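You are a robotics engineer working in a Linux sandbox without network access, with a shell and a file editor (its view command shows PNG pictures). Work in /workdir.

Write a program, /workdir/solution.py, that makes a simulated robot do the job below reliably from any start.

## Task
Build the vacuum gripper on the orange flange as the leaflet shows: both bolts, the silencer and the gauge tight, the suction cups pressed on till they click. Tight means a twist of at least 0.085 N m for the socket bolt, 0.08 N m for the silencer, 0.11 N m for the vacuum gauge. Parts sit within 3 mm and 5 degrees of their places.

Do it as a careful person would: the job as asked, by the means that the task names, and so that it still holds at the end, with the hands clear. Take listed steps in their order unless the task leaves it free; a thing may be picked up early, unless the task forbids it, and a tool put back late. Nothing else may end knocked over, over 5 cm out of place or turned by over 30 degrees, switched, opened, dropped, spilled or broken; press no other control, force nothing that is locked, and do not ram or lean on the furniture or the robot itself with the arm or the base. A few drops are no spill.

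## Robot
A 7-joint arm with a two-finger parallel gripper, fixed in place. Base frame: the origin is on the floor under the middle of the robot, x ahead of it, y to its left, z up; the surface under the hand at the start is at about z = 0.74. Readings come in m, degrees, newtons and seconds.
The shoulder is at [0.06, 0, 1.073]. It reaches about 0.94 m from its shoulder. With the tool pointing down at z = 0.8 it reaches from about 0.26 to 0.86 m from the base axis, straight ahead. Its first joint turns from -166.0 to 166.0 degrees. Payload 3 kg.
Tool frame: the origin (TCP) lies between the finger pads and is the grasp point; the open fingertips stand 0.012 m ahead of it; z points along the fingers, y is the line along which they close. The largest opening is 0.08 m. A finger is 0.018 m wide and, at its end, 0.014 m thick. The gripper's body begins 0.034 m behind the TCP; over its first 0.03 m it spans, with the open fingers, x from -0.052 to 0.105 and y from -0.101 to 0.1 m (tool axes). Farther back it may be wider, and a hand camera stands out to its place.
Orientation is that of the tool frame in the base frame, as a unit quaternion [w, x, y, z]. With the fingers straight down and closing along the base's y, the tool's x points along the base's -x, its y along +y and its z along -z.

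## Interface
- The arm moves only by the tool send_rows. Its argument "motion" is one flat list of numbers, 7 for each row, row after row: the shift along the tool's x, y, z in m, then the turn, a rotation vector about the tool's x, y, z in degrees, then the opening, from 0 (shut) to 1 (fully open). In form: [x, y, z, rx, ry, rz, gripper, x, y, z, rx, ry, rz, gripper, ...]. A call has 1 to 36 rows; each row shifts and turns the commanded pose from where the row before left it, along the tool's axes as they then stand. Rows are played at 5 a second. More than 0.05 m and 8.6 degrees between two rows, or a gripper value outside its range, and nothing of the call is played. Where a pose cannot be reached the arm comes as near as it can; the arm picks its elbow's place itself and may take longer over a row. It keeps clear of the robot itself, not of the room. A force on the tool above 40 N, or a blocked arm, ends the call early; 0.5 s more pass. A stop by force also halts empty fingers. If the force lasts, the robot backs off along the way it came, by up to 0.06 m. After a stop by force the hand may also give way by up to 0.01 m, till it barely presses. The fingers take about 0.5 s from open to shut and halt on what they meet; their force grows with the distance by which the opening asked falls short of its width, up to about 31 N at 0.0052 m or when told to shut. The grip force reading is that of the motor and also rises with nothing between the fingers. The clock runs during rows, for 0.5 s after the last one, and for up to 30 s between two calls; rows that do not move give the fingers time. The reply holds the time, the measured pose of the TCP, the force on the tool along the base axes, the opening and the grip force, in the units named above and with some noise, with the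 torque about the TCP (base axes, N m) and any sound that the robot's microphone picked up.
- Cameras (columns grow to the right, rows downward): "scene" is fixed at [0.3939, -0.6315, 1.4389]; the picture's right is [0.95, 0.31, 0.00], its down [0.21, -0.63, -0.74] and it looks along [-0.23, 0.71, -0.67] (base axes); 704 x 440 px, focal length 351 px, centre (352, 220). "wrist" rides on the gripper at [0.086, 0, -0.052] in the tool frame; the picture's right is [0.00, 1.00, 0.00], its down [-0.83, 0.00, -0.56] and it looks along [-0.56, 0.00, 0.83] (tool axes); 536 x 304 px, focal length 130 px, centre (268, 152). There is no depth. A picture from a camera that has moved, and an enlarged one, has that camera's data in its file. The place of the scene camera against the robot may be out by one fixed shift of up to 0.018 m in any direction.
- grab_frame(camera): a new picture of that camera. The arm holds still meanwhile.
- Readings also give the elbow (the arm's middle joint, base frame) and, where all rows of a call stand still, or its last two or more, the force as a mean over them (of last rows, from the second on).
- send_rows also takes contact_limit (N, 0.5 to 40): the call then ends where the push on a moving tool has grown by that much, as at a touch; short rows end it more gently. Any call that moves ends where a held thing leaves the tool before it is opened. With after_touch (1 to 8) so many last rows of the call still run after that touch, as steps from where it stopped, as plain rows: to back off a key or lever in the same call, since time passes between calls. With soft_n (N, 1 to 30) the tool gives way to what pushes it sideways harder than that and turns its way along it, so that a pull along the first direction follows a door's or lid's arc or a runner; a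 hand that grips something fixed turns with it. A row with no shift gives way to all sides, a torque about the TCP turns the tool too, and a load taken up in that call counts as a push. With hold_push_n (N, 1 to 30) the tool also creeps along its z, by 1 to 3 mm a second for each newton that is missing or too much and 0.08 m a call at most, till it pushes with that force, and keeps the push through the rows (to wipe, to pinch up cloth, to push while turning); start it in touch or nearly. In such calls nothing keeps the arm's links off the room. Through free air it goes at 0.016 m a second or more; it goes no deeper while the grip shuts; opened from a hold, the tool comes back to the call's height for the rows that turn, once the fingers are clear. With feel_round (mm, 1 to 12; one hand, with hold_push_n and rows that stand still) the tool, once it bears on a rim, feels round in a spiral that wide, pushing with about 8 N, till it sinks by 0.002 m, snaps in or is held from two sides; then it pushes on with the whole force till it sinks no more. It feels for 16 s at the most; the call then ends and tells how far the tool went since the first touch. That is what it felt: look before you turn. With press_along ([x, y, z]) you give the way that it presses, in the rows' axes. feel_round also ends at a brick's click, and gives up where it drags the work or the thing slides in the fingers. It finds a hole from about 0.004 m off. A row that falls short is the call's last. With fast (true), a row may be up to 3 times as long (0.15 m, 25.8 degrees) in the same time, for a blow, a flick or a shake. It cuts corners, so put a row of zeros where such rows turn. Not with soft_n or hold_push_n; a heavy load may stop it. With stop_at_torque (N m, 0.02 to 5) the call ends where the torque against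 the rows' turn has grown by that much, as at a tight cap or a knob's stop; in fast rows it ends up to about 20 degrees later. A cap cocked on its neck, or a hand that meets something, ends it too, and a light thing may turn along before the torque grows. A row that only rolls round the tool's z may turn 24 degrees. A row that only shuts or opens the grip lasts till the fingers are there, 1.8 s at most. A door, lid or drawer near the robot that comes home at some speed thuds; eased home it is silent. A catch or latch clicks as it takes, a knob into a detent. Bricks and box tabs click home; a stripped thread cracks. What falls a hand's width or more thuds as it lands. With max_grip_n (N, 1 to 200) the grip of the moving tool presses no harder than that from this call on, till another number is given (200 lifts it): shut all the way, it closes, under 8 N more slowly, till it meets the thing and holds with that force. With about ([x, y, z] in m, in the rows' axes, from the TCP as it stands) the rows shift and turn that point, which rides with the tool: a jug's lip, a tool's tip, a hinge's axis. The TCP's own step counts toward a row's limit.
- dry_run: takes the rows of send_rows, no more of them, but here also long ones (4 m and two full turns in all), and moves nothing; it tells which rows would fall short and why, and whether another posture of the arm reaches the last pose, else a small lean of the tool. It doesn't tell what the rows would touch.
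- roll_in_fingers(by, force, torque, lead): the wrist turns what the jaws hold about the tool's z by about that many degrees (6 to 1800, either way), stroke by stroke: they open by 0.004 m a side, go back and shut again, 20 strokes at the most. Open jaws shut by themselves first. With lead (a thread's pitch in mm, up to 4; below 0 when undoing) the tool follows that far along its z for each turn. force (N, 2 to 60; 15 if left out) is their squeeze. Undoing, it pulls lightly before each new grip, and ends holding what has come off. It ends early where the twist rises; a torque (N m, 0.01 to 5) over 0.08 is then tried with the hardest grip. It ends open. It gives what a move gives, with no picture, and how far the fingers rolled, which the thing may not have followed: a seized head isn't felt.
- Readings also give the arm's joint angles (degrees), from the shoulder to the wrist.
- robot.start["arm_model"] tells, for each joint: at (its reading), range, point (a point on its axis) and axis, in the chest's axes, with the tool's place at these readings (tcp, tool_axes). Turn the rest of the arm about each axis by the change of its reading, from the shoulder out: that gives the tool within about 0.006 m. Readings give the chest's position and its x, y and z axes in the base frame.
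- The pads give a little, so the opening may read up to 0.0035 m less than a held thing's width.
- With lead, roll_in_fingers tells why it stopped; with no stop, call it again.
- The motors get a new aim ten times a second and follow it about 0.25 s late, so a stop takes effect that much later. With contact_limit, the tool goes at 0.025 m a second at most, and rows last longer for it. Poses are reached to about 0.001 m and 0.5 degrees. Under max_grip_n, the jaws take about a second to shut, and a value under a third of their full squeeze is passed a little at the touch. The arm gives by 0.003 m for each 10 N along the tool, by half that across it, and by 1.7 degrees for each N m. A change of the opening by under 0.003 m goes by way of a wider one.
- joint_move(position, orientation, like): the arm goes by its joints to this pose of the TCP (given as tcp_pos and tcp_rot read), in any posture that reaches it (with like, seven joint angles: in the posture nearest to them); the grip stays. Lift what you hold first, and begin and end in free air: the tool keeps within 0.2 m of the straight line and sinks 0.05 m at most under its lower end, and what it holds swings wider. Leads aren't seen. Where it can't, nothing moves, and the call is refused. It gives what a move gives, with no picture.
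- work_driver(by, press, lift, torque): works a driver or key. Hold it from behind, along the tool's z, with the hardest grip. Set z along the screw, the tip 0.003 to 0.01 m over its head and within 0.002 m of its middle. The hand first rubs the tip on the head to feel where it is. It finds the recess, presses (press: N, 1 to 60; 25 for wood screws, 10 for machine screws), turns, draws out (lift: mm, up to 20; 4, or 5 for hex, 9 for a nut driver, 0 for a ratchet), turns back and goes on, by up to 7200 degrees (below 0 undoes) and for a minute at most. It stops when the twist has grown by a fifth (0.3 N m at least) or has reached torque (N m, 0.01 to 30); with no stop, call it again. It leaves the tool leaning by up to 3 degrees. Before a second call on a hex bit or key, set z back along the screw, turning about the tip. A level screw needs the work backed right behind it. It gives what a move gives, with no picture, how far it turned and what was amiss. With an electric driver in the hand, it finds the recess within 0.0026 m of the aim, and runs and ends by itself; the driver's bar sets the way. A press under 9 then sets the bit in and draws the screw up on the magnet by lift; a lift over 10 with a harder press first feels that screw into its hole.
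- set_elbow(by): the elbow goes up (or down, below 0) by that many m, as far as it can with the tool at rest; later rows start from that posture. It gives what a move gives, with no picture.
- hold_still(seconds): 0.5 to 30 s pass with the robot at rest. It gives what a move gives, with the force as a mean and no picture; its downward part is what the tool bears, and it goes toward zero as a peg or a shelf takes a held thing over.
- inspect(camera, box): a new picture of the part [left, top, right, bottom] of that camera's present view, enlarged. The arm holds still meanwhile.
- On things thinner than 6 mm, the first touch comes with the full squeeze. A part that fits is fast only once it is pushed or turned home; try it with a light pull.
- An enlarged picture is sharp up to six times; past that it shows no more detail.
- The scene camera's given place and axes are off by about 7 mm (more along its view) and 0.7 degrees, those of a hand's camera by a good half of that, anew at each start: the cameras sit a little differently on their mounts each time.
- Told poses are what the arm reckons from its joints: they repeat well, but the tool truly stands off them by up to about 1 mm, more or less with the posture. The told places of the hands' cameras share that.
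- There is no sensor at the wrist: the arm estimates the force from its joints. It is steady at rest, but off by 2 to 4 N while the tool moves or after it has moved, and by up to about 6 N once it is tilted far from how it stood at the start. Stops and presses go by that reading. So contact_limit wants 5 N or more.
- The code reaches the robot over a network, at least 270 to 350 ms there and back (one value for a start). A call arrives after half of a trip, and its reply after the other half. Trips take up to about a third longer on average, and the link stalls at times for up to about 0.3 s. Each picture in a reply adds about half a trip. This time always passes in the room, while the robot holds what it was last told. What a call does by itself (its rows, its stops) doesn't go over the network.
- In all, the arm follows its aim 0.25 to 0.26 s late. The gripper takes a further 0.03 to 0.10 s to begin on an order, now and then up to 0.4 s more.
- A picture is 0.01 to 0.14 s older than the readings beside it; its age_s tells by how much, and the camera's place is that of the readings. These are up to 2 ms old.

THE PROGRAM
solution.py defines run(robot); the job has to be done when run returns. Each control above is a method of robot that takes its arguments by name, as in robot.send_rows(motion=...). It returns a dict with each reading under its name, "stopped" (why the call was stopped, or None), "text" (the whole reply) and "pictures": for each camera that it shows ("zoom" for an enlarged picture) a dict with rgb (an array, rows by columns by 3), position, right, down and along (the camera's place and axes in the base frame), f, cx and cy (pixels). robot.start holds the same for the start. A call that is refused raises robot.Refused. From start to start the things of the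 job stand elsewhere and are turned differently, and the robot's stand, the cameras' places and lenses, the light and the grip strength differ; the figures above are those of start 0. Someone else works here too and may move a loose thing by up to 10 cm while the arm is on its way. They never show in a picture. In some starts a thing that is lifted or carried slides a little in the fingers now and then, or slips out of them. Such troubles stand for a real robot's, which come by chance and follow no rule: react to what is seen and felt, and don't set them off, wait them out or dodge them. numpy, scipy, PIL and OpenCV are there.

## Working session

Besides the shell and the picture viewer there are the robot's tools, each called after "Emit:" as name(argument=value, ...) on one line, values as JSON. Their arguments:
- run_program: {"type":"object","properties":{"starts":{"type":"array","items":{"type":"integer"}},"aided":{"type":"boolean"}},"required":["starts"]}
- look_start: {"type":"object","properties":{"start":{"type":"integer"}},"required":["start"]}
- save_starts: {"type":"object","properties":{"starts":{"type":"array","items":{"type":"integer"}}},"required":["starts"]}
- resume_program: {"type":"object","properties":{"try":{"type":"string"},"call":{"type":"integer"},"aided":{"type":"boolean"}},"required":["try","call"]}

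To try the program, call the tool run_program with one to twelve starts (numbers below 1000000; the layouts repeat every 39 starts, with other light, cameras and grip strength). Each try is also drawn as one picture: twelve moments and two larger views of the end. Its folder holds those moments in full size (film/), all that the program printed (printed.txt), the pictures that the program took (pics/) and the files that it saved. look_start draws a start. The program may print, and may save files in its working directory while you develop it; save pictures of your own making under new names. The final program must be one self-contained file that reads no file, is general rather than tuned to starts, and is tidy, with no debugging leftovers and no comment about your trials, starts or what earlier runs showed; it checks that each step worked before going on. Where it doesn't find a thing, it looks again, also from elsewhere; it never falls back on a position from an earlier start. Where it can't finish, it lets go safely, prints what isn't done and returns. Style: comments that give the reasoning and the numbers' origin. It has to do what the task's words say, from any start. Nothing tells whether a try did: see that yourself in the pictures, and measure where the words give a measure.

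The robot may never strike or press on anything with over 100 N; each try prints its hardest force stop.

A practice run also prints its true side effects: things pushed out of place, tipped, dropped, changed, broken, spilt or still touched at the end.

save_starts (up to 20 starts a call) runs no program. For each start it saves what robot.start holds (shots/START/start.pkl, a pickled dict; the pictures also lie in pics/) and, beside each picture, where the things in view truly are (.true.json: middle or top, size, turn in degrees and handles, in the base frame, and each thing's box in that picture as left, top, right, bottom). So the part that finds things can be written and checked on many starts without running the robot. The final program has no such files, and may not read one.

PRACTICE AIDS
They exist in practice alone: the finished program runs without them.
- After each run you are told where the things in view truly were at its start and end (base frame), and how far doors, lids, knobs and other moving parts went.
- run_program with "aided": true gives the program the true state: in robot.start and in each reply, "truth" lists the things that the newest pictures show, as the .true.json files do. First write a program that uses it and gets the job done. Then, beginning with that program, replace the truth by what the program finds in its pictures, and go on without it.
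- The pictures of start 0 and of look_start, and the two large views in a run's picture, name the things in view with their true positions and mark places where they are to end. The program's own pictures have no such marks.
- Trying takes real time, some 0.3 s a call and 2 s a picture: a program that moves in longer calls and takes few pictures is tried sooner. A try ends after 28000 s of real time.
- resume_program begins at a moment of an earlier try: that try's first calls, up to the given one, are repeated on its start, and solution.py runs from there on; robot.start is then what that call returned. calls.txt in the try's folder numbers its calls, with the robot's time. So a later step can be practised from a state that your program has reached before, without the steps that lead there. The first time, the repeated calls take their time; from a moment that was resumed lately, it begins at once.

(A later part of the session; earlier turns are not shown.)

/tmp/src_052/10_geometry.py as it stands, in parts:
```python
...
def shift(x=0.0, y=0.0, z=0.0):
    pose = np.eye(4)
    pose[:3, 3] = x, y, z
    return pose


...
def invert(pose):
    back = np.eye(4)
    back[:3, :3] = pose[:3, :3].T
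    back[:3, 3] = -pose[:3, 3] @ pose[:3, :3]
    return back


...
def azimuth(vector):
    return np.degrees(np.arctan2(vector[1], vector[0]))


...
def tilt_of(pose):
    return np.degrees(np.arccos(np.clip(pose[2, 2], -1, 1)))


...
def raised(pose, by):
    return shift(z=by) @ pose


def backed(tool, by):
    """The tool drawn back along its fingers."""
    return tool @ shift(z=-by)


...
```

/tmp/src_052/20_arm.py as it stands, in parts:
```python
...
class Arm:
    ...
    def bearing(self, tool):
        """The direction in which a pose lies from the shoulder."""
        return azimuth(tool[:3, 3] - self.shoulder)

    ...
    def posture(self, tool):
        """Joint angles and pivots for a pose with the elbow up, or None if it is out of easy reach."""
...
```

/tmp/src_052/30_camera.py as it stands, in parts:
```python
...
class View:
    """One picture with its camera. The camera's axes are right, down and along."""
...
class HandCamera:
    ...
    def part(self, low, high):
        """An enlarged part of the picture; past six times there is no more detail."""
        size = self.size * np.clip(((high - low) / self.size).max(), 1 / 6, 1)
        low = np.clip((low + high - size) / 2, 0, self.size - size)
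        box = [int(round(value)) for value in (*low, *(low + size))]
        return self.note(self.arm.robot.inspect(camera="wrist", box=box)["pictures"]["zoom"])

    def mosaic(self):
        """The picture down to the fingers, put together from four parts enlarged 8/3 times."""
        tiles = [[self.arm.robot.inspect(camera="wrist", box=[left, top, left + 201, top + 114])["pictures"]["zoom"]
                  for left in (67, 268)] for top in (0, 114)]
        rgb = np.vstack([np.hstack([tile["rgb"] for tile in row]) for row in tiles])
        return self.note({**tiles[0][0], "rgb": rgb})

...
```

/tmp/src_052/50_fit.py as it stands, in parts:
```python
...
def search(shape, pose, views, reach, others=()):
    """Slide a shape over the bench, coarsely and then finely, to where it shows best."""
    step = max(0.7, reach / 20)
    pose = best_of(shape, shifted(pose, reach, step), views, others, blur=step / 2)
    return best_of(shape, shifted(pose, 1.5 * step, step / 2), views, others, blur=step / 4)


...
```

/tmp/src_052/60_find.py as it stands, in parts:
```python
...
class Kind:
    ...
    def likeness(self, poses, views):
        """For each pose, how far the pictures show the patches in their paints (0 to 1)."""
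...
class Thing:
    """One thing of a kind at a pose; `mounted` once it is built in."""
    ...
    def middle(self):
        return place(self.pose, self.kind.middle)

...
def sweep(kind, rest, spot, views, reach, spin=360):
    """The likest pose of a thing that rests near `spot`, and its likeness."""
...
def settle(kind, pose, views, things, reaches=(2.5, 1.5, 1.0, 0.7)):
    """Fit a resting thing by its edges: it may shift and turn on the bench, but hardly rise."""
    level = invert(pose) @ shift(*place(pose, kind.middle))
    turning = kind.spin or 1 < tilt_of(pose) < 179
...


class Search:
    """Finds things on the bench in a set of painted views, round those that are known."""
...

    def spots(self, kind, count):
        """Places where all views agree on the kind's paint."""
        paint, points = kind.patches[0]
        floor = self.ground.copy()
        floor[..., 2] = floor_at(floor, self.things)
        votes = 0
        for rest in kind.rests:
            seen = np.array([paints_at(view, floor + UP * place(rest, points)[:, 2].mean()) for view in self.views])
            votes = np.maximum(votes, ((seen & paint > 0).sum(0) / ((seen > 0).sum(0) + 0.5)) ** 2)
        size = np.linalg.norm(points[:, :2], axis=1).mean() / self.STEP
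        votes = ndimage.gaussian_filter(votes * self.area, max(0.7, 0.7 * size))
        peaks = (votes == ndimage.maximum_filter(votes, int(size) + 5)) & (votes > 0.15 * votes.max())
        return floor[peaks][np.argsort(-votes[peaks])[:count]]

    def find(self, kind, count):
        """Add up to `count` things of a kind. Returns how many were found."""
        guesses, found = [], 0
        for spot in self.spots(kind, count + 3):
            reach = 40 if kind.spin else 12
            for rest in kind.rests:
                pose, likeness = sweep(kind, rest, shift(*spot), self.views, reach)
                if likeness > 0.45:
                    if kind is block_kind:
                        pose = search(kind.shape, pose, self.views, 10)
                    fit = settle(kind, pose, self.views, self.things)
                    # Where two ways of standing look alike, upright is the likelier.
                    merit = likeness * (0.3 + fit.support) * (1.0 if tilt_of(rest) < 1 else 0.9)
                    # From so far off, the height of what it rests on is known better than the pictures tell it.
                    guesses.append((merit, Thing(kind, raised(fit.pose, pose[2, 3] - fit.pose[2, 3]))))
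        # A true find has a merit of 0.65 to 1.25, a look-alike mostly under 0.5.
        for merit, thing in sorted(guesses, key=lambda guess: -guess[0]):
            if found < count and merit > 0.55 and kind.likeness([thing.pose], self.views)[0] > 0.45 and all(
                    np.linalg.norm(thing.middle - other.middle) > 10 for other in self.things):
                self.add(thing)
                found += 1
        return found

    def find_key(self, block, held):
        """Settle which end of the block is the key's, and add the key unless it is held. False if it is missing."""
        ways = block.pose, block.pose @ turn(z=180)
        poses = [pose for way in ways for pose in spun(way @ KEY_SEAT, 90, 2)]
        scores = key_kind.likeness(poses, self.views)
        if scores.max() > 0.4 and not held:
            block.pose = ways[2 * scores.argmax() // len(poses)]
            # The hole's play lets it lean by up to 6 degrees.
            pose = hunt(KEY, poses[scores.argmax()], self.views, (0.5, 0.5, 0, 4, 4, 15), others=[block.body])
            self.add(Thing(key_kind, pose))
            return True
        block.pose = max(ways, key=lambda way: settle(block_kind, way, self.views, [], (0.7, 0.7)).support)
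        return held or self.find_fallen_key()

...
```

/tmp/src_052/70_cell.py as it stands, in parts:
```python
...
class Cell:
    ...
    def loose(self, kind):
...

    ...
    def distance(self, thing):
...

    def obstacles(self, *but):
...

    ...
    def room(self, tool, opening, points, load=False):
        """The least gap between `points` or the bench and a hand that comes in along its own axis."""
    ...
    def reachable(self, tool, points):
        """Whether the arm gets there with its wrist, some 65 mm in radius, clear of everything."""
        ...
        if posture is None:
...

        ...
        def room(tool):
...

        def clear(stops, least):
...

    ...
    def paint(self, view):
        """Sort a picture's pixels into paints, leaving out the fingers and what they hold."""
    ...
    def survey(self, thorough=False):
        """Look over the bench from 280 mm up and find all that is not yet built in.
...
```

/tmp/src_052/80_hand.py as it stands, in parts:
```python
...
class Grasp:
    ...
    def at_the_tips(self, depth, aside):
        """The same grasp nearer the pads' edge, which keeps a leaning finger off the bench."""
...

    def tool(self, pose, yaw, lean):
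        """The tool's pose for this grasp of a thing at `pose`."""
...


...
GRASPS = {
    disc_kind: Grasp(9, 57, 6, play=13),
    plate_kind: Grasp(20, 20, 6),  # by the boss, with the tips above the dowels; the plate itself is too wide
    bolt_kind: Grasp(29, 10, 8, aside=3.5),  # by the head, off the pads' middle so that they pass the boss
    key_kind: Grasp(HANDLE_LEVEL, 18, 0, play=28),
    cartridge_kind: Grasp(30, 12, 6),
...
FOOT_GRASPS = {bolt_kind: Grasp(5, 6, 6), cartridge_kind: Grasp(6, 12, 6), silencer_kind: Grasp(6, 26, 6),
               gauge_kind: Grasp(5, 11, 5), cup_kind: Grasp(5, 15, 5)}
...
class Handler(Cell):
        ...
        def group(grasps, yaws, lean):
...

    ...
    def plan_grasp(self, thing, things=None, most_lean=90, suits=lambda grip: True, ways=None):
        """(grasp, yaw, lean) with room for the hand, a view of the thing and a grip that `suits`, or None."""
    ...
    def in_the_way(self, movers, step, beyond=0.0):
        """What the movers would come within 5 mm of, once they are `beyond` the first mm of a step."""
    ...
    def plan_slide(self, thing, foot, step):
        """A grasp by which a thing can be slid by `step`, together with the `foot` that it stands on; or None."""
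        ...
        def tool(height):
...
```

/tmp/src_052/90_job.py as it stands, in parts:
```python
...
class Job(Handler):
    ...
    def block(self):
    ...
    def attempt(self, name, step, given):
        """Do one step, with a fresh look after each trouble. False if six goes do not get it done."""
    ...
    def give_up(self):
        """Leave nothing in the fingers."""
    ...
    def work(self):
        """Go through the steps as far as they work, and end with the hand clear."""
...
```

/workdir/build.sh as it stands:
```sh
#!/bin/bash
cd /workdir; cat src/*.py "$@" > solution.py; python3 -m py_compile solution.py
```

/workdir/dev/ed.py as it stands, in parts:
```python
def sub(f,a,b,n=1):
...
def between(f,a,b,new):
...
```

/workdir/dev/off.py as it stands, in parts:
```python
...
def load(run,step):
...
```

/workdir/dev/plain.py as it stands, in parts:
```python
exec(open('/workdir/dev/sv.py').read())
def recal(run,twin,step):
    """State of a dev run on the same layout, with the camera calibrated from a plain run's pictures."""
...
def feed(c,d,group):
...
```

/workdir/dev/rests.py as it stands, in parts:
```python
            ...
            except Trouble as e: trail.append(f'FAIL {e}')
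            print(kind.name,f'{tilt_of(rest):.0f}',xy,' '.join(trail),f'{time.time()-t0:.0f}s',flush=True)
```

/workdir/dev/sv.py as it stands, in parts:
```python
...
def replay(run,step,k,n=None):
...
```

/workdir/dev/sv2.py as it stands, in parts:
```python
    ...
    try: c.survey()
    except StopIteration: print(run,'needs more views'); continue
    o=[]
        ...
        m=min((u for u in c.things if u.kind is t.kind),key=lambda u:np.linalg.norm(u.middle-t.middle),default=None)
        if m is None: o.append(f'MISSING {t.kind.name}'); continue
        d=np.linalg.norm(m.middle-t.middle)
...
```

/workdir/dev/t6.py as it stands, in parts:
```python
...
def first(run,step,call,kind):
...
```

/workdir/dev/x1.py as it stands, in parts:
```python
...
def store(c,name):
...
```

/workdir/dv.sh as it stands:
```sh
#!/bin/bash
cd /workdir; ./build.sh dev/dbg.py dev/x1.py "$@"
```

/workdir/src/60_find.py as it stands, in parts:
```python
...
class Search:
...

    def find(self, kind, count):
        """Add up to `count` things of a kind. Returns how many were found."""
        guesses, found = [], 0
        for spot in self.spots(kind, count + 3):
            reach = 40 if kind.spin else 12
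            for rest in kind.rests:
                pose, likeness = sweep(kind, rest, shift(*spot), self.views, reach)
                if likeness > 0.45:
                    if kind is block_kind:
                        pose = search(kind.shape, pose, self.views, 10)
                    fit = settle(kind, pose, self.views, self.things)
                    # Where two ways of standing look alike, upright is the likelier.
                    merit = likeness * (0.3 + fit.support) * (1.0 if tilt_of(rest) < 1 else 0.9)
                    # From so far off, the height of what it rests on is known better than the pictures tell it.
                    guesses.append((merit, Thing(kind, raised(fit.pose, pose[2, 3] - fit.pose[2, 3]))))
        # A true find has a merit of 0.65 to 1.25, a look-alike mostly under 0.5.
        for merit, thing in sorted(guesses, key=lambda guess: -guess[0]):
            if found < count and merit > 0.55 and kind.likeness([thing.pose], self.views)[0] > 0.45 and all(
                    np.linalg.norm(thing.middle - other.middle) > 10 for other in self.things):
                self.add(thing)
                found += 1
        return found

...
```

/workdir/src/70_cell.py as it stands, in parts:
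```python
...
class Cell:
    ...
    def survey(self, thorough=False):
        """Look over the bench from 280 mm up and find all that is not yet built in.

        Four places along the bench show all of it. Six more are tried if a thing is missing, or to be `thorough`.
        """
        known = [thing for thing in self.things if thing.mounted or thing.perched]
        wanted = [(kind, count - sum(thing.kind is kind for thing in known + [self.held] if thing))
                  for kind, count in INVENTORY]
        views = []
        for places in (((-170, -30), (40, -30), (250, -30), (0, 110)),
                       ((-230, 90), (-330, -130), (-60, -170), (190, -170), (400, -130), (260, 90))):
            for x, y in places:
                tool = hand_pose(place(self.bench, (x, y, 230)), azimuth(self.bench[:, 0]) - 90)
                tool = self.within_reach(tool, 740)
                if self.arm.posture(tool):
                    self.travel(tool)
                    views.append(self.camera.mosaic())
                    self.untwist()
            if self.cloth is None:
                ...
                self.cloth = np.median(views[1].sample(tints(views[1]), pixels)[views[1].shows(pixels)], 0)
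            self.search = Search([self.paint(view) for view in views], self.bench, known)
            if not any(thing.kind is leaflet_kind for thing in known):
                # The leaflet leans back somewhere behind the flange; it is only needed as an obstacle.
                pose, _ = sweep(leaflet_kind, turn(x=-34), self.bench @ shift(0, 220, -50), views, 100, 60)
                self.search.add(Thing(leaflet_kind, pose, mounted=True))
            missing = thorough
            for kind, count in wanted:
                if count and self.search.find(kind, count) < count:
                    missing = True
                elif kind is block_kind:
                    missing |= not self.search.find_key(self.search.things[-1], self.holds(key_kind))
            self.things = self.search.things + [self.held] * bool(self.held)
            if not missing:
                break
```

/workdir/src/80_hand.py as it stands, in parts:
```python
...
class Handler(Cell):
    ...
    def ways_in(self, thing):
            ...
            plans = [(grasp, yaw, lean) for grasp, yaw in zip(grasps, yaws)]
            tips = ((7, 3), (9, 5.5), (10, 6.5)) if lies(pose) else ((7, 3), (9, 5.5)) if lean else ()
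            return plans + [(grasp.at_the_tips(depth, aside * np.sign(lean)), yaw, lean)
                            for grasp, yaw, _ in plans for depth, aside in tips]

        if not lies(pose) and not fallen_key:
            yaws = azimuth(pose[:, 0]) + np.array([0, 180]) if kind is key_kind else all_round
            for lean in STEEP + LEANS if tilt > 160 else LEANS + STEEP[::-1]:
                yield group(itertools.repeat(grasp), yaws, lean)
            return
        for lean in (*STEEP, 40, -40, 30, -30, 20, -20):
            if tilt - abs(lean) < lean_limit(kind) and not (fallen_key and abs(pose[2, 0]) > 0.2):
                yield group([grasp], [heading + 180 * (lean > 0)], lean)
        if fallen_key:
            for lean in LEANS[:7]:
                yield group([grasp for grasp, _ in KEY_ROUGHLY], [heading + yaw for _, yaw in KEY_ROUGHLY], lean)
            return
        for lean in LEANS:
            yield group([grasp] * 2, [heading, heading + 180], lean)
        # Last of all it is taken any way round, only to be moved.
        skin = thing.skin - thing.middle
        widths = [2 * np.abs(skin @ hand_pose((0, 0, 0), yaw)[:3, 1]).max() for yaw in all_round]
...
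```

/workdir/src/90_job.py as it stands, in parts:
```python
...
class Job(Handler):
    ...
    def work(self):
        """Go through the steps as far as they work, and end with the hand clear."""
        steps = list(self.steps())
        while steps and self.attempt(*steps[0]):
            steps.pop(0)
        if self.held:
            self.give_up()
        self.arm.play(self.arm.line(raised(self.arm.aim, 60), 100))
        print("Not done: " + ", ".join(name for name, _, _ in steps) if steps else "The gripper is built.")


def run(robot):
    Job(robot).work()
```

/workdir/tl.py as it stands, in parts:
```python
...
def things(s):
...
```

View /tmp/a.png

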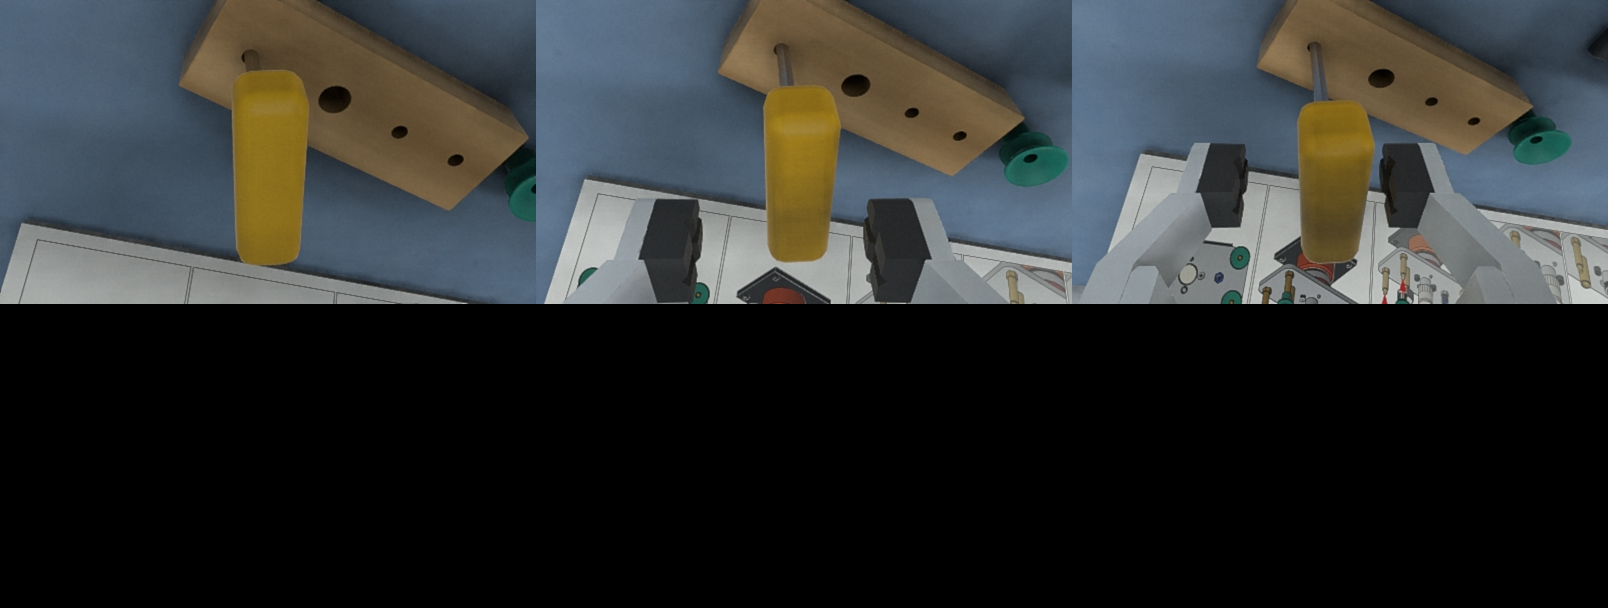

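```bash
cd /workdir && cat dev/ed.py && cat > /tmp/e.py <<'P'
exec(open('/workdir/dev/ed.py').read())
sub(D,'''    def find(self, kind, count):
        """Add up to `count` things of a kind. Returns how many were found."""
        guesses, found = [], 0
        for spot in self.spots(kind, count + 3):''','''    def find(self, kind, count, spare):
        """Add up to `count` things of a kind, trying `spare` places more than that. Returns how many were found."""
        guesses, found = [], 0
        for spot in self.spots(kind, count + spare):''')
sub(L,'''        Four places along the bench show all of it. Six more are tried if a thing is missing, or to be `thorough`.
''','''        Four places along the bench show all of it. Six more are tried if a thing is missing, or to be `thorough`,
        and far more spots in the pictures then, since shade and the bench's rim may outvote a small dark part.
''')
sub(L,'''        for places in (((-170, -30), (40, -30), (250, -30), (0, 110)),
                       ((-230, 90), (-330, -130), (-60, -170), (190, -170), (400, -130), (260, 90))):''','''        for spare, places in ((3, ((-170, -30), (40, -30), (250, -30), (0, 110))),
                              (60, ((-230, 90), (-330, -130), (-60, -170), (190, -170), (400, -130), (260, 90)))):''')
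sub(L,'self.search.find(kind, count) < count','self.search.find(kind, count, spare) < count')
sub(H,'''                yield group(itertools.repeat(grasp), yaws, lean)
            return
''','''                yield group(itertools.repeat(grasp), yaws, lean)
            if not kind.spin:
                # The arm reaches farthest with the hand leaning out by 48 degrees, and the pads' upper corner ahead.
                yield [(grasp.at_the_tips(10, -6), self.arm.bearing(pose), 48)]
            return
''')
sub(J,'''        """Go through the steps as far as they work, and end with the hand clear."""
        steps = list(self.steps())
        while steps and self.attempt(*steps[0]):
            steps.pop(0)
        if self.held:
            self.give_up()
''','''        """Go through the steps as far as they work, and end with the hand clear."""
        steps = list(self.steps())
        while steps and self.attempt(*steps[0]):
            steps.pop(0)
        if self.held:
            self.give_up()
        # What has been slid aside goes back even if the gripper cannot be finished.
        for name, step, given in steps[1:]:
            if step == self.slide_back and not self.held and self.attempt(name, step, given):
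                steps.remove((name, step, given))
''')
P
python3 /tmp/e.py && diff -r src /tmp/src_052; cat > /tmp/t.py <<'P'
exec(open('/workdir/dev/plain.py').read())
c=load('040_start121',15); a=c.arm
cup=c.loose(cup_kind)[0]
for out in (890,895,897,899,900,901,903):
    d=np.array([896-60,319]); d=d/np.linalg.norm(d)*out
    cup.pose=shift(60+d[0],d[1],740)
    p=c.plan_grasp(cup)
    print(out,p and (p[0].depth,p[0].aside,round(p[1]),p[2]))
c,d,G=recal('053_start165','041_start126',11)
views=feed(c,d,G[-1]); t0=time.time(); c.survey(True); print(time.time()-t0)
for t in c.things: print(t.kind.name,t.middle.round(),round(tilt_of(t.pose)),t.mounted)
P
python3 /tmp/t.py
```

```text
def sub(f,a,b,n=1):
    s=open(f).read(); assert s.count(a)>=1,(f,a); open(f,'w').write(s.replace(a,b) if n==0 else s.replace(a,b,n))
def between(f,a,b,new):
    s=open(f).read(); i=s.index(a); j=s.index(b,i) if b else len(s); open(f,'w').write(s[:i]+new+s[j:])
A,C,S,F,D,L,H,J=[f'/workdir/src/{n}.py' for n in('20_arm','30_camera','40_shapes','50_fit','60_find','70_cell','80_hand','90_job')]
diff -r src/60_find.py /tmp/src_052/60_find.py
258,259c258,259
<     def find(self, kind, count, spare):
<         """Add up to `count` things of a kind, trying `spare` places more than that. Returns how many were found."""
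---
>     def find(self, kind, count):
>         """Add up to `count` things of a kind. Returns how many were found."""
261c261
<         for spot in self.spots(kind, count + spare):
---
>         for spot in self.spots(kind, count + 3):
diff -r src/70_cell.py /tmp/src_052/70_cell.py
196,197c196
<         Four places along the bench show all of it. Six more are tried if a thing is missing, or to be `thorough`,
<         and far more spots in the pictures then, since shade and the bench's rim may outvote a small dark part.
---
>         Four places along the bench show all of it. Six more are tried if a thing is missing, or to be `thorough`.
203,204c202,203
<         for spare, places in ((3, ((-170, -30), (40, -30), (250, -30), (0, 110))),
<                               (60, ((-230, 90), (-330, -130), (-60, -170), (190, -170), (400, -130), (260, 90)))):
---
>         for places in (((-170, -30), (40, -30), (250, -30), (0, 110)),
>                        ((-230, 90), (-330, -130), (-60, -170), (190, -170), (400, -130), (260, 90))):
224c223
<                 if count and self.search.find(kind, count, spare) < count:
---
>                 if count and self.search.find(kind, count) < count:
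diff -r src/80_hand.py /tmp/src_052/80_hand.py
121,123d120
<             if not kind.spin:
<                 # The arm reaches farthest with the hand leaning out by 48 degrees, and the pads' upper corner ahead.
<                 yield [(grasp.at_the_tips(10, -6), self.arm.bearing(pose), 48)]
diff -r src/90_job.py /tmp/src_052/90_job.py
483,486d482
<         # What has been slid aside goes back even if the gripper cannot be finished.
<         for name, step, given in steps[1:]:
<             if step == self.slide_back and not self.held and self.attempt(name, step, given):
<                 steps.remove((name, step, given))
890 (7, np.int64(3), 21, 40)
895 (9, np.float64(5.5), 21, 50)
897 (10, -6, 21, 48)
899 (10, -6, 21, 48)
900 (10, -6, 21, 48)
901 (10, -6, 21, 48)
903 None
56.527268409729004
flange [584. 515. 802.] 0 True
leaflet [894. 614. 872.] 34 True
adapter disc [584. 515. 797.] 0 True
gripper plate [585. 515. 827.] 0 True
silencer [585. 515. 837.] 0 True
ejector cartridge [585. 515. 829.] 0 True
socket bolt [585. 496. 805.] 0 True
socket bolt [585. 533. 805.] 0 True
drilled block [636. 338. 751.] 0 False
hex key [622. 290. 793.] 1 False
peg board [529. 314. 748.] 0 False
gauge stand [660. 639. 745.] 0 False
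suction cup [756. 325. 753.] 0 False
suction cup [472. 403. 753.] 0 False
suction cup [695. 464. 753.] 0 False
suction cup [712. 387. 753.] 0 False
vacuum gauge [497. 488. 754.] 180 False
```

```bash
cd /workdir && cat > /tmp/t.py <<'P'
exec(open('/workdir/dev/sv.py').read())
src=open('/workdir/src/60_find.py').read()
import textwrap
body=src[src.index('    def find(self'):src.index('    def find_key')]
body=body.replace("        return found","        self.rest=max([(round(m,2),t.middle.round().tolist()) for m,t in guesses if kind.likeness([t.pose], self.views)[0] > 0.45 and all(np.linalg.norm(t.middle - o.middle) > 10 for o in self.things)],default=(0,)); NOTE.append((kind.name.split()[-1][:4],self.rest))\n        return found").replace('count + spare','count + 60')
exec(textwrap.dedent(body)); Search.find=find
for run in sys.argv[1:]:
    NOTE=[]; c,views=replay(run,1,0); old=load(run,2); t0=time.time()
    try: c.survey()
    except StopIteration: print(run,'needs more views'); continue
    o=[]
    for t in old.things:
        if t.mounted: continue
        m=min((u for u in c.things if u.kind is t.kind),key=lambda u:np.linalg.norm(u.middle-t.middle),default=None)
        if m is None: o.append(f'MISSING {t.kind.name}'); continue
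        d=np.linalg.norm(m.middle-t.middle)
        if d>2: o.append(f'{t.kind.name} d{d:.1f}')
    print(run,*o,[(k,*r) for k,r in NOTE if r[0]>0.42],f'{time.time()-t0:.0f}s',flush=True)
P
(python3 /tmp/t.py $(cd runs; ls -d 051_*) > /tmp/o1 2>&1 & python3 /tmp/t.py $(cd runs; ls -d 050_*) > /tmp/o2 2>&1; wait); cat /tmp/o1 /tmp/o2 | sed 's/np.float64//g'
```

```text
051_start122 [('bloc', (0.58), [304.0, 581.0, 751.0]), ('gaug', (0.43), [285.0, 739.0, 754.0]), ('sile', (0.5), [372.0, 667.0, 754.0])] 36s
051_start143 [('bloc', (0.49), [650.0, 312.0, 751.0]), ('gaug', (0.48), [687.0, 397.0, 751.0]), ('sile', (0.55), [674.0, 370.0, 753.0]), ('bolt', (0.64), [482.0, 485.0, 756.0])] 38s
051_start144 [('bloc', (0.52), [616.0, 344.0, 751.0]), ('sile', (0.62), [776.0, 425.0, 753.0])] 31s
051_start145 [('bloc', (0.57), [633.0, 329.0, 751.0]), ('gaug', (0.52), [697.0, 513.0, 751.0]), ('sile', (0.61), [676.0, 378.0, 753.0]), ('bolt', (0.53), [479.0, 1064.0, 744.0])] 35s
051_start146 [('bloc', (0.49), [700.0, 191.0, 751.0]), ('sile', (0.59), [800.0, 276.0, 753.0]), ('bolt', (0.57), [872.0, 226.0, 744.0])] 36s
051_start147 [('bloc', (0.59), [527.0, 364.0, 751.0]), ('gaug', (0.44), [586.0, 205.0, 754.0]), ('sile', (0.52), [116.0, 884.0, 753.0]), ('bolt', (0.81), [619.0, 446.0, 744.0])] 37s
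051_start148 [('bloc', (0.5), [681.0, -227.0, 751.0]), ('gaug', (0.57), [782.0, -250.0, 751.0]), ('sile', (0.54), [777.0, -266.0, 753.0]), ('bolt', (0.46), [586.0, -232.0, 756.0])] 34s
051_start149 [('bloc', (0.62), [631.0, -300.0, 751.0]), ('sile', (0.61), [757.0, -351.0, 753.0]), ('bolt', (0.82), [769.0, -332.0, 744.0])] 36s
051_start150 [('bloc', (0.61), [629.0, -272.0, 751.0]), ('disc', (0.71), [682.0, -86.0, 755.0]), ('gaug', (0.43), [757.0, 32.0, 754.0]), ('sile', (0.48), [710.0, -247.0, 753.0]), ('bolt', (0.75), [733.0, -272.0, 744.0])] 34s
051_start151 [('bloc', (0.57), [380.0, 249.0, 751.0]), ('disc', (0.54), [432.0, 461.0, 755.0]), ('gaug', (0.54), [301.0, 158.0, 754.0]), ('bolt', (0.75), [481.0, 247.0, 744.0])] 36s
051_start152 [('bloc', (0.54), [766.0, 269.0, 751.0]), ('sile', (0.58), [799.0, 355.0, 753.0])] 27s
051_start153 [('bloc', (0.53), [500.0, 303.0, 751.0]), ('gaug', (0.53), [576.0, 392.0, 755.0]), ('sile', (0.45), [699.0, 568.0, 753.0])] 36s
050_start1058 [('bloc', (0.6), [314.0, 580.0, 751.0]), ('disc', (0.68), [136.0, 632.0, 755.0]), ('gaug', (0.51), [280.0, 742.0, 755.0]), ('bolt', (0.6), [163.0, 680.0, 744.0])] 37s
050_start1136 [('bloc', (0.57), [320.0, 580.0, 751.0]), ('disc', (0.65), [137.0, 632.0, 755.0]), ('gaug', (0.51), [286.0, 740.0, 754.0]), ('sile', (0.53), [344.0, 686.0, 753.0]), ('bolt', (0.61), [175.0, 570.0, 744.0])] 32s
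050_start122 [('bloc', (0.58), [315.0, 581.0, 751.0]), ('disc', (0.56), [138.0, 634.0, 755.0]), ('gaug', (0.47), [176.0, 674.0, 754.0]), ('sile', (0.47), [309.0, 710.0, 753.0]), ('bolt', (0.51), [163.0, 681.0, 744.0])] 34s
050_start134 [('bloc', (0.59), [498.0, 250.0, 751.0]), ('gaug', (0.43), [567.0, 577.0, 754.0]), ('sile', (0.5), [518.0, 343.0, 754.0]), ('bolt', (0.75), [608.0, 310.0, 744.0])] 39s
050_start135 [('bloc', (0.5), [661.0, 302.0, 751.0]), ('gaug', (0.57), [767.0, 360.0, 751.0]), ('sile', (0.63), [765.0, 316.0, 753.0]), ('bolt', (0.52), [479.0, 356.0, 756.0])] 36s
050_start136 [('bloc', (0.5), [681.0, 208.0, 751.0]), ('gaug', (0.49), [656.0, 128.0, 754.0]), ('sile', (0.55), [739.0, 267.0, 753.0]), ('bolt', (0.78), [744.0, 313.0, 744.0])] 36s
050_start137 [('bloc', (0.5), [535.0, 331.0, 751.0]), ('gaug', (0.49), [628.0, 421.0, 751.0]), ('sile', (0.5), [538.0, 470.0, 754.0]), ('bolt', (0.46), [640.0, 206.0, 744.0])] 37s
050_start138 [('bloc', (0.62), [631.0, -189.0, 751.0]), ('disc', (0.61), [682.0, 15.0, 755.0]), ('gaug', (0.46), [744.0, -241.0, 754.0]), ('sile', (0.52), [680.0, 494.0, 753.0]), ('bolt', (0.71), [774.0, -210.0, 744.0])] 35s
050_start139 [('bloc', (0.56), [598.0, 365.0, 751.0]), ('gaug', (0.48), [645.0, 540.0, 751.0]), ('sile', (0.62), [698.0, 480.0, 753.0]), ('bolt', (0.5), [626.0, 259.0, 756.0])] 29s
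050_start140 [('bloc', (0.55), [615.0, 275.0, 751.0]), ('gaug', (0.49), [670.0, 365.0, 755.0]), ('bolt', (0.43), [483.0, 316.0, 756.0])] 33s
050_start141 [('bloc', (0.58), [601.0, 220.0, 751.0]), ('gaug', (0.55), [298.0, 424.0, 754.0]), ('sile', (0.57), [692.0, 333.0, 753.0]), ('bolt', (0.69), [783.0, 269.0, 744.0])] 29s
050_start142 [('bloc', (0.57), [540.0, 480.0, 751.0]), ('sile', (0.5), [-58.0, 985.0, 754.0]), ('bolt', (0.78), [491.0, 576.0, 744.0])] 30s
```

```bash
cd /workdir && cat > /tmp/e.py <<'P'
exec(open('/workdir/dev/ed.py').read())
between(D,'    def find(self, kind, count, spare):','        for merit, thing in sorted(guesses','''    def guesses(self, kind, spot):
        """(merit, thing) for the ways in which it may rest at a spot.

        A true find has a merit of 0.65 to 1.25, a look-alike mostly under 0.55.
        """
        for rest in kind.rests:
            pose, likeness = sweep(kind, rest, shift(*spot), self.views, 40 if kind.spin else 12)
            if likeness > 0.45:
                if kind is block_kind:
                    pose = search(kind.shape, pose, self.views, 10)
                fit = settle(kind, pose, self.views, self.things)
                # Where two ways of standing look alike, upright is the likelier.
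                merit = likeness * (0.3 + fit.support) * (1.0 if tilt_of(rest) < 1 else 0.9)
                # From so far off, the height of what it rests on is known better than the pictures tell it.
                yield merit, Thing(kind, raised(fit.pose, pose[2, 3] - fit.pose[2, 3]))

    def find(self, kind, count, persist):
        """Add up to `count` things of a kind. Returns how many were found.

        The best few spots are tried. Shade and the bench's rim may outvote a small dark part,
        so to `persist` is to go on down the list for as long as too few finds are convincing.
        """
        guesses, convincing, found = [], 0, 0
        for number, spot in enumerate(self.spots(kind)[:60]):
            if number >= count + 3 and (convincing >= count or not persist):
                break
            here = list(self.guesses(kind, spot))
            guesses += here
            convincing += any(merit > 0.65 for merit, _ in here)
''')
sub(D,'''    def spots(self, kind, count):
        """Places where all views agree on the kind's paint."""''','''    def spots(self, kind):
        """Places where the views agree on the kind's paint, those with the most votes first."""''')
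sub(D,'np.argsort(-votes[peaks])[:count]]','np.argsort(-votes[peaks])]')
sub(L,'''or to be `thorough`,
        and far more spots in the pictures then, since shade and the bench's rim may outvote a small dark part.
''','''or to be `thorough`.
''')
sub(L,'''        for spare, places in ((3, ((-170, -30), (40, -30), (250, -30), (0, 110))),
                              (60, ((-230, 90), (-330, -130), (-60, -170), (190, -170), (400, -130), (260, 90)))):''','''        for last, places in ((False, ((-170, -30), (40, -30), (250, -30), (0, 110))),
                             (True, ((-230, 90), (-330, -130), (-60, -170), (190, -170), (400, -130), (260, 90)))):''')
sub(L,'self.search.find(kind, count, spare) < count','self.search.find(kind, count, persist=last) < count')
P
python3 /tmp/e.py && sed -n 240,300p src/60_find.py; cat > /tmp/t.py <<'P'
exec(open('/workdir/dev/plain.py').read())
c,d,G=recal('053_start165','041_start126',11)
for k in range(5):
    views=feed(c,d,G[-1][10*k:]); t0=time.time(); c.survey(); print(round(time.time()-t0),[(t.middle.round(),round(tilt_of(t.pose))) for t in c.loose(gauge_kind)],len(c.things))
P
python3 /tmp/t.py
```

```text
        self.things.append(thing)
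        for view in self.views:
            wipe(view, *thing.body, thing.kind.paints)

    def spots(self, kind):
        """Places where the views agree on the kind's paint, those with the most votes first."""
        paint, points = kind.patches[0]
        floor = self.ground.copy()
        floor[..., 2] = floor_at(floor, self.things)
        votes = 0
        for rest in kind.rests:
            seen = np.array([paints_at(view, floor + UP * place(rest, points)[:, 2].mean()) for view in self.views])
            votes = np.maximum(votes, ((seen & paint > 0).sum(0) / ((seen > 0).sum(0) + 0.5)) ** 2)
        size = np.linalg.norm(points[:, :2], axis=1).mean() / self.STEP
        votes = ndimage.gaussian_filter(votes * self.area, max(0.7, 0.7 * size))
        peaks = (votes == ndimage.maximum_filter(votes, int(size) + 5)) & (votes > 0.15 * votes.max())
        return floor[peaks][np.argsort(-votes[peaks])]

    def guesses(self, kind, spot):
        """(merit, thing) for the ways in which it may rest at a spot.

        A true find has a merit of 0.65 to 1.25, a look-alike mostly under 0.55.
        """
        for rest in kind.rests:
            pose, likeness = sweep(kind, rest, shift(*spot), self.views, 40 if kind.spin else 12)
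            if likeness > 0.45:
                if kind is block_kind:
                    pose = search(kind.shape, pose, self.views, 10)
                fit = settle(kind, pose, self.views, self.things)
                # Where two ways of standing look alike, upright is the likelier.
                merit = likeness * (0.3 + fit.support) * (1.0 if tilt_of(rest) < 1 else 0.9)
                # From so far off, the height of what it rests on is known better than the pictures tell it.
                yield merit, Thing(kind, raised(fit.pose, pose[2, 3] - fit.pose[2, 3]))

    def find(self, kind, count, persist):
        """Add up to `count` things of a kind. Returns how many were found.

        The best few spots are tried. Shade and the bench's rim may outvote a small dark part,
        so to `persist` is to go on down the list for as long as too few finds are convincing.
        """
        guesses, convincing, found = [], 0, 0
        for number, spot in enumerate(self.spots(kind)[:60]):
            if number >= count + 3 and (convincing >= count or not persist):
                break
            here = list(self.guesses(kind, spot))
            guesses += here
            convincing += any(merit > 0.65 for merit, _ in here)
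        for merit, thing in sorted(guesses, key=lambda guess: -guess[0]):
            if found < count and merit > 0.55 and kind.likeness([thing.pose], self.views)[0] > 0.45 and all(
                    np.linalg.norm(thing.middle - other.middle) > 10 for other in self.things):
                self.add(thing)
                found += 1
        return found

    def find_key(self, block, held):
        """Settle which end of the block is the key's, and add the key unless it is held. False if it is missing."""
        ways = block.pose, block.pose @ turn(z=180)
        poses = [pose for way in ways for pose in spun(way @ KEY_SEAT, 90, 2)]
        scores = key_kind.likeness(poses, self.views)
        if scores.max() > 0.4 and not held:
            block.pose = ways[2 * scores.argmax() // len(poses)]
31 [(array([497., 488., 754.]), 180)] 17
34 [(array([497., 488., 754.]), 180)] 17
32 [(array([497., 488., 754.]), 180)] 17
35 [(array([497., 488., 754.]), 180)] 17
37 [(array([498., 488., 754.]), 180)] 17
```

```bash
cd /workdir && cat > dev/e_plain.py <<'P'
def experiment(c):
    c.arm.aim=c.arm.pose.copy(); c.arm.opening=c.arm.width
    c.camera.misses={}; c.camera.mount=c.camera.first_mount=invert(c.arm.pose)@View(c.arm.robot.start['pictures']['wrist']).told
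    c.survey(); c.work()
P
cat > /tmp/t.py <<'P'
exec(open('/workdir/dev/plain.py').read())
import zlib,base64
def blob(c,step,name):
    STEP[0]=step; store(c,'/tmp/st'); open(f'/workdir/dev/{name}.py','w').write("BLOB='%s'\n"%base64.b64encode(zlib.compress(open('/tmp/st.pkl','rb').read())).decode())
c,d,G=recal('053_start165','041_start126',11)
feed(c,d,G[-1]); c.survey(); S=c.search
c.things.remove(c.loose(gauge_kind)[0])
S2=Search([c.paint(v) for v in S.views],c.bench,c.things); sp=S2.spots(gauge_kind)
print(len(sp),np.linalg.norm(sp-[497,488,740],axis=1).argmin())
for k in('travel','untwist'): del c.__dict__[k]
blob(c,11,'blob165')
c,d,G=recal('053_start160','040_start121',15)
print([(t.kind.name,t.middle.round(),t.mounted) for t in c.things],c.homes)
blob(c,15,'blob160')
P
python3 /tmp/t.py; awk '$2>820 && $2<935' runs/053_start165/calls.txt | grep -v inspect | tr '\n' ';'; echo; awk '$2>1535 && $2<1580' runs/053_start160/calls.txt | tr '\n' ';'
```

```text
38 16
328 830.2 s roll_in_fingers;329 831.6 s send_rows;330 837.1 s send_rows;331 838.8 s send_rows;332 839.8 s send_rows;333 841.0 s send_rows;334 853.6 s roll_in_fingers;335 854.8 s send_rows;336 856.7 s send_rows;337 858.3 s send_rows;338 859.6 s send_rows;339 860.8 s send_rows;340 862.1 s send_rows;341 863.3 s send_rows;342 864.5 s send_rows;343 866.0 s send_rows;344 867.2 s send_rows;345 868.5 s send_rows;346 869.7 s send_rows;347 871.2 s send_rows;348 873.5 s send_rows;351 877.4 s send_rows;352 877.8 s grab_frame;353 879.8 s hold_still;354 881.6 s send_rows;355 883.1 s send_rows;356 887.2 s send_rows;361 890.9 s send_rows;366 895.0 s send_rows;371 899.1 s send_rows;376 910.7 s send_rows;381 914.6 s send_rows;386 918.1 s send_rows;391 922.5 s send_rows;396 926.6 s send_rows;401 931.6 s send_rows;
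651 1535.5 s send_rows;652 1536.7 s send_rows;653 1539.0 s send_rows;654 1541.3 s send_rows;655 1541.7 s inspect;656 1542.3 s inspect;657 1569.4 s hold_still;658 1571.2 s send_rows;659 1572.8 s send_rows;660 1575.6 s send_rows;661 1576.0 s inspect;662 1576.5 s inspect;663 1577.0 s inspect;664 1577.5 s inspect;665 1579.8 s send_rows;Traceback (most recent call last):
  File "/tmp/t.py", line 11, in <module>
    blob(c,11,'blob165')
    ~~~~^^^^^^^^^^^^^^^^
  File "/tmp/t.py", line 4, in blob
    STEP[0]=step; store(c,'/tmp/st'); open(f'/workdir/dev/{name}.py','w').write("BLOB='%s'\n"%base64.b64encode(zlib.compress(open('/tmp/st.pkl','rb').read())).decode())
    ^^^^
NameError: name 'STEP' is not defined. Did you mean: 'STEEP'?
```

```bash
cd /workdir && cat > /tmp/t.py <<'P'
exec(open('/workdir/dev/plain.py').read())
import zlib,base64
def blob(c,twin,step,name,run):
    S=pickle.load(open(f'/workdir/runs/{twin}/state{step:02d}.pkl','rb'))
    S['corr']=c.camera.correction; S['d']['bench']=c.bench; S['d']['cloth']=c.cloth
    S['things']=[(t.kind.name,t.pose,t.mounted,{}) for t in c.things]; S['plate']=c.things.index(c.plate)
    open(f'/workdir/dev/{name}.py','w').write("BLOB='%s'\n"%base64.b64encode(zlib.compress(pickle.dumps(S))).decode())
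c,d,G=recal('053_start165','041_start126',11); blob(c,'041_start126',11,'blob165',d)
c,d,G=recal('053_start160','040_start121',15); blob(c,'040_start121',15,'blob160',d)
print([(t.kind.name,t.middle.round(),t.mounted) for t in c.things],c.homes,c.key_facing)
P
python3 /tmp/t.py; ./dv.sh dev/blob160.py dev/e_plain.py
```

```text
[('flange', array([509., 531., 802.]), True), ('leaflet', array([760., 687., 872.]), True), ('gripper plate', array([509., 531., 827.]), True), ('adapter disc', array([509., 531., 797.]), True), ('socket bolt', array([523., 517., 805.]), True), ('socket bolt', array([496., 544., 805.]), True), ('drilled block', array([667., 481., 751.]), False), ('hex key', array([691., 437., 792.]), False), ('peg board', array([611., 350., 748.]), False), ('gauge stand', array([474., 672., 745.]), False), ('suction cup', array([480., 600., 857.]), True), ('suction cup', array([701., 150., 753.]), False), ('suction cup', array([539., 461., 857.]), True), ('suction cup', array([578., 501., 857.]), True), ('vacuum gauge', array([541., 499., 850.]), True), ('silencer', array([509., 531., 837.]), True), ('ejector cartridge', array([509., 531., 829.]), True)] {'hex key': array([757.43, 482.31, 793.  ])} 61.07650256435341
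```

Emit:
resume_program(try="runs/053_start160", call=659)

```text
start 160: the program ran to its end; ended at 2311 s after 496 calls; force stops 0; side effects: vg holder was pushed out of place; picture: runs/054_start160/film.png
truly, at the start (base frame, m): adapter disc middle [0.455, 0.428, 0.747], turned 157.0 degrees; gripper plate middle [0.285, 0.752, 0.764], turned 119.0 degrees; ejector cartridge middle [0.462, 0.598, 0.758], turned 83.0 degrees; silencer middle [0.591, 0.506, 0.753], turned 27.0 degrees; vacuum gauge middle [0.386, 0.625, 0.753], turned 18.0 degrees; suction cup middle [0.55, 0.608, 0.753], turned -124.0 degrees; suction cup middle [0.813, 0.327, 0.753], turned -172.0 degrees; suction cup middle [0.617, 0.561, 0.753], turned 128.0 degrees; suction cup middle [0.555, 0.266, 0.753], turned 91.0 degrees; peg board middle [0.612, 0.35, 0.747], turned -45.0 degrees
truly, at the end (base frame, m): gripper plate middle [0.509, 0.531, 0.827], turned -45.0 degrees; silencer middle [0.509, 0.531, 0.837], turned -16.0 degrees; vacuum gauge middle [0.541, 0.499, 0.85], turned 36.0 degrees; suction cup middle [0.539, 0.461, 0.857], turned 177.0 degrees; suction cup middle [0.896, 0.319, 0.753], turned -27.0 degrees; suction cup middle [0.479, 0.6, 0.857], turned 44.0 degrees; suction cup middle [0.578, 0.501, 0.857], turned 63.0 degrees; hex key middle [0.698, 0.415, 0.793], turned -27.0 degrees; drilled block middle [0.675, 0.462, 0.751], turned -63.0 degrees; peg board middle [0.612, 0.35, 0.747], turned -45.0 degrees; leaflet middle [0.762, 0.694, 0.873], turned -43.0 degrees
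suction cup 4: the hand cannot get at the suction cup
suction cup 4: the hand cannot get at the suction cup
suction cup 4: the hand cannot get at the suction cup
suction cup 4: the hand cannot get at the suction cup
suction cup 4: the hand cannot get at the suction cup
suction cup 4: the hand cannot get at the suction cup
putting the block back: the drilled block cannot be slid back to its place
putting the block back: the drilled block cannot be slid back to its place
putting the block back: the drilled block cannot be slid back to its place
putting the block back: the drilled block cannot be slid back to its place
putting the block back: the drilled block cannot be slid back to its place
putting the block back: the drilled block cannot be slid back to its place
Not done: suction cup 4, putting the block back
```

```bash
cd /workdir; head -24 runs/054_start160/log.txt | cut -c1-160; cat > /tmp/t.py <<'P'
exec(open('/workdir/dev/plain.py').read())
c=load('054_start160',16); a=c.arm
for t in c.things: print(t.kind.name,t.middle.round(1),round(azimuth(t.pose[:,0])),round(tilt_of(t.pose)))
cup=c.loose(cup_kind)[0]; print(c.distance(cup))
g=GRASPS[cup_kind].at_the_tips(10,-6); t=g.tool(cup.pose,a.bearing(cup.pose),48); pts=c.obstacles()
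print(a.posture(t) and a.posture(t)[0].round(), c.room(t,g.opening,pts), c.room(t,g.width+2,cup.skin), c.reachable(t,pts), c.reachable(raised(backed(t,60),30),pts), [c.room(raised(backed(t,60),by),g.opening,pts) for by in (20,45)])
print(a.posture(t)[1][5])
key=c.loose(key_kind)[0]; step=(c.homes['hex key']-key.middle)*[1,1,0]; print(step)
print([o.kind.name for o in c.in_the_way((key,c.block()),step,10)], c.plan_slide(key,c.block(),step))
c=load('040_start121',2)
for t in c.things: print(t.kind.name,t.middle.round(1),round(azimuth(t.pose[:,0])),round(tilt_of(t.pose)))
P
python3 /tmp/t.py; grep -n "slide" runs/040_start121/log.txt
```

```text
> survey t=1574
     drilled block [676. 461. 751.] tilt 0 0.00
     hex key [698. 415. 793.] tilt 3 0.00
     peg board [612. 350. 748.] tilt 0 0.00
     gauge stand [475. 672. 745.] tilt 0 0.00
     suction cup [896. 318. 753.] tilt 180 0.00
==== 15 suction cup 4 t=1591 call=662 [41. 39. 11. 70. -8. 71.  8.]
> make_room suction cup t=1591 call=662
!! TROUBLE the hand cannot get at the suction cup ['attempt', 'press_cup', 'mount', 'fetch']
> recover  t=1591 call=662
> survey t=1628
     drilled block [675. 461. 751.] tilt 0 0.00
     hex key [698. 415. 793.] tilt 3 0.00
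     peg board [612. 350. 748.] tilt 0 0.00
     gauge stand [474. 672. 745.] tilt 0 0.00
     suction cup [895. 318. 753.] tilt 180 0.00
> make_room suction cup t=1644 call=685
!! TROUBLE the hand cannot get at the suction cup ['attempt', 'press_cup', 'mount', 'fetch']
> recover  t=1644 call=685
> survey t=1681
     drilled block [676. 461. 751.] tilt 0 0.00
     hex key [698. 415. 793.] tilt 2 0.00
     peg board [612. 350. 748.] tilt 0 0.00
     gauge stand [474. 672. 745.] tilt 0 0.00
flange [509.2 530.5 801.8] -45 0
leaflet [759.6 687.2 871.8] -42 34
gripper plate [509.2 530.7 827.1] -45 0
adapter disc [509.4 530.6 796.8] -45 0
socket bolt [522.5 517.3 805.1] -45 0
socket bolt [495.8 544.  804.6] -45 0
suction cup [479.8 600.1 857.2] -45 0
suction cup [538.5 461.2 857.2] -45 0
suction cup [578.4 500.6 857.4] -45 0
vacuum gauge [540.9 498.8 849.8] -45 0
silencer [509.2 530.5 837.5] -45 0
ejector cartridge [509.1 530.7 829.2] -45 0
drilled block [676.  461.2 751. ] -63 0
hex key [698.7 414.6 792.9] 63 3
peg board [611.9 349.8 747.5] -45 0
gauge stand [474.6 671.7 745. ] 0 0
suction cup [896.1 317.5 753. ] 0 180
894.5823152268956
None -34.45630078463614 -34.45630078463614 False True [np.float64(30.0), np.float64(30.0)]
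188:> slide hex key t=388 call=249 [-45. -31.   0.]
211:> slide hex key t=427 call=280 [-21. -14.   0.]
487:> slide hex key t=1434 call=672 [67. 45.  0.]Traceback (most recent call last):
  File "/tmp/t.py", line 7, in <module>
    print(a.posture(t)[1][5])
          ~~~~~~~~~~~~^^^
TypeError: 'NoneType' object is not subscriptable
```

```bash
cd /workdir && cat > /tmp/t.py <<'P'
exec(open('/workdir/dev/plain.py').read())
c=load('054_start160',16); a=c.arm
cup=c.loose(cup_kind)[0]; print(c.distance(cup)); pts=c.obstacles()
for lean in (45,48,50,56):
 for d,s in ((10,-6),(10,-3),(10,0),(9,5.5),(10,6.5),(7,3)):
  g=FOOT_GRASPS[cup_kind].at_the_tips(d,s); t=g.tool(cup.pose,a.bearing(cup.pose),lean)
  print(lean,d,s,a.posture(t) and a.posture(t)[0].round(), round(c.room(t,g.opening,pts),1), round(c.room(t,g.width+2,cup.skin),1), c.reachable(t,pts), c.reachable(raised(backed(t,60),30),pts))
key=c.loose(key_kind)[0]; step=(c.homes['hex key']-key.middle)*[1,1,0]; print(step)
print([o.kind.name for o in c.in_the_way((key,c.block()),step,10)], c.plan_slide(key,c.block(),step))
c=load('040_start121',2)
for t in c.things: print(t.kind.name,t.middle.round(1),round(azimuth(t.pose[:,0])),round(tilt_of(t.pose)))
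c,d,G=recal('053_start160','040_start121',2)
for g in G:
    v=[c.paint(mosaic(d,ns,c.camera.correction)) for ns in g[:4]]
    S=Search(v,c.bench,[c.flange]); S.find(block_kind,1,False); S.find_key(S.things[-1],False); S.find(cup_kind,4,False)
    print([(t.middle[:2].round(),round(azimuth(t.pose[:,0])) if t.kind.spin else round(tilt_of(t.pose))) for t in S.things[1:]])
P
python3 /tmp/t.py
```

```text
894.5823152268956
45 10 -6 [  21.   84.   -0.   45.   -0.    6. -180.] 1.2 0.0 True True
45 10 -3 [  21.   85.   -0.   43.   -0.    7. -180.] 1.2 0.0 True True
45 10 0 [  21.   86.   -0.   41.   -0.    8. -180.] 1.3 1.0 True True
45 9 5.5 None 4.4 1.0 False True
45 10 6.5 None 5.0 1.0 False True
45 7 3 None 1.2 1.0 False True
48 10 -6 [  21.   85.   -0.   44.    0.    2. -180.] 0.7 0.0 False True
48 10 -3 [  21.   86.   -0.   43.    0.    3. -180.] 0.7 0.0 False True
48 10 0 [  21.   86.   -0.   42.    0.    4. -180.] 1.0 1.0 True True
48 9 5.5 None 4.4 1.0 False True
48 10 6.5 [  21.   87.   -0.   38.   -0.    6. -180.] 5.0 1.0 True True
48 7 3 None 1.2 1.0 False True
50 10 -6 [  21.   86.   -0.   44.    0.   -0. -180.] 0.4 0.0 False True
50 10 -3 [  21.   86.   -0.   43.    0.    1. -180.] 0.4 0.0 False True
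50 10 0 [  21.   87.   -0.   42.    0.    1. -180.] 1.0 0.8 False True
50 9 5.5 None 4.4 1.0 False True
50 10 6.5 [  21.   88.   -0.   39.    0.    3. -180.] 5.0 1.0 False True
50 7 3 None 1.3 1.0 False True
56 10 -6 [  21.   90.   -0.   41.    0.   -6. -180.] 0.2 0.0 False True
56 10 -3 [  21.   90.   -0.   40.    0.   -6. -180.] 0.2 0.0 False True
56 10 0 [  21.   90.   -0.   39.    0.   -5. -180.] 0.4 0.4 False True
56 9 5.5 None 4.4 1.0 False True
56 10 6.5 None 5.0 1.0 False True
56 7 3 None 1.2 1.0 False True
[58.76 67.74  0.  ]
['leaflet'] (<__main__.Grasp object at 0x7fc0a3a9cbd0>, np.float64(242.63825112721892), -20)
flange [509.  530.6 802. ] -45 0
leaflet [759.1 687.6 871.8] -42 34
drilled block [713.8 506.3 751. ] -29 0
hex key [757.4 482.3 793. ] 61 1
peg board [611.  350.3 747.5] -45 0
gripper plate [285.  752.6 763.2] 119 0
adapter disc [454.5 428.8 747. ] 0 0
gauge stand [473.6 671.9 745. ] 0 0
suction cup [617.  560.7 753. ] 0 0
suction cup [550.2 608.  753. ] 0 0
suction cup [812.1 327.4 753. ] 0 0
suction cup [554.9 266.6 753. ] 0 0
vacuum gauge [386.  625.2 753.6] 0 0
silencer [590.7 505.7 753.5] 0 0
ejector cartridge [462.1 598.7 758.1] 0 0
socket bolt [614.5 462.2 756. ] 0 0
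socket bolt [663.  436.2 756. ] 0 0
[(array([715., 506.]), -29), (array([759., 482.]), 63), (array([618., 561.]), 0), (array([551., 609.]), 0), (array([813., 327.]), 0), (array([555., 266.]), 0)]
[(array([674., 484.]), -57), (array([700., 442.]), 62), (array([618., 561.]), 0), (array([813., 327.]), 0), (array([323., 533.]), 0), (array([555., 267.]), 0)]
[(array([673., 484.]), -57), (array([698., 441.]), 64), (array([813., 327.]), 0), (array([618., 561.]), 0), (array([324., 533.]), 0), (array([555., 267.]), 0)]
[(array([674., 484.]), -57), (array([698., 441.]), 63), (array([618., 561.]), 0), (array([896., 318.]), 180)]
[(array([676., 462.]), -63), (array([698., 415.]), 62), (array([618., 561.]), 0), (array([896., 318.]), 180)]
[(array([676., 461.]), -63), (array([698., 415.]), 63), (array([896., 318.]), 180)]
```

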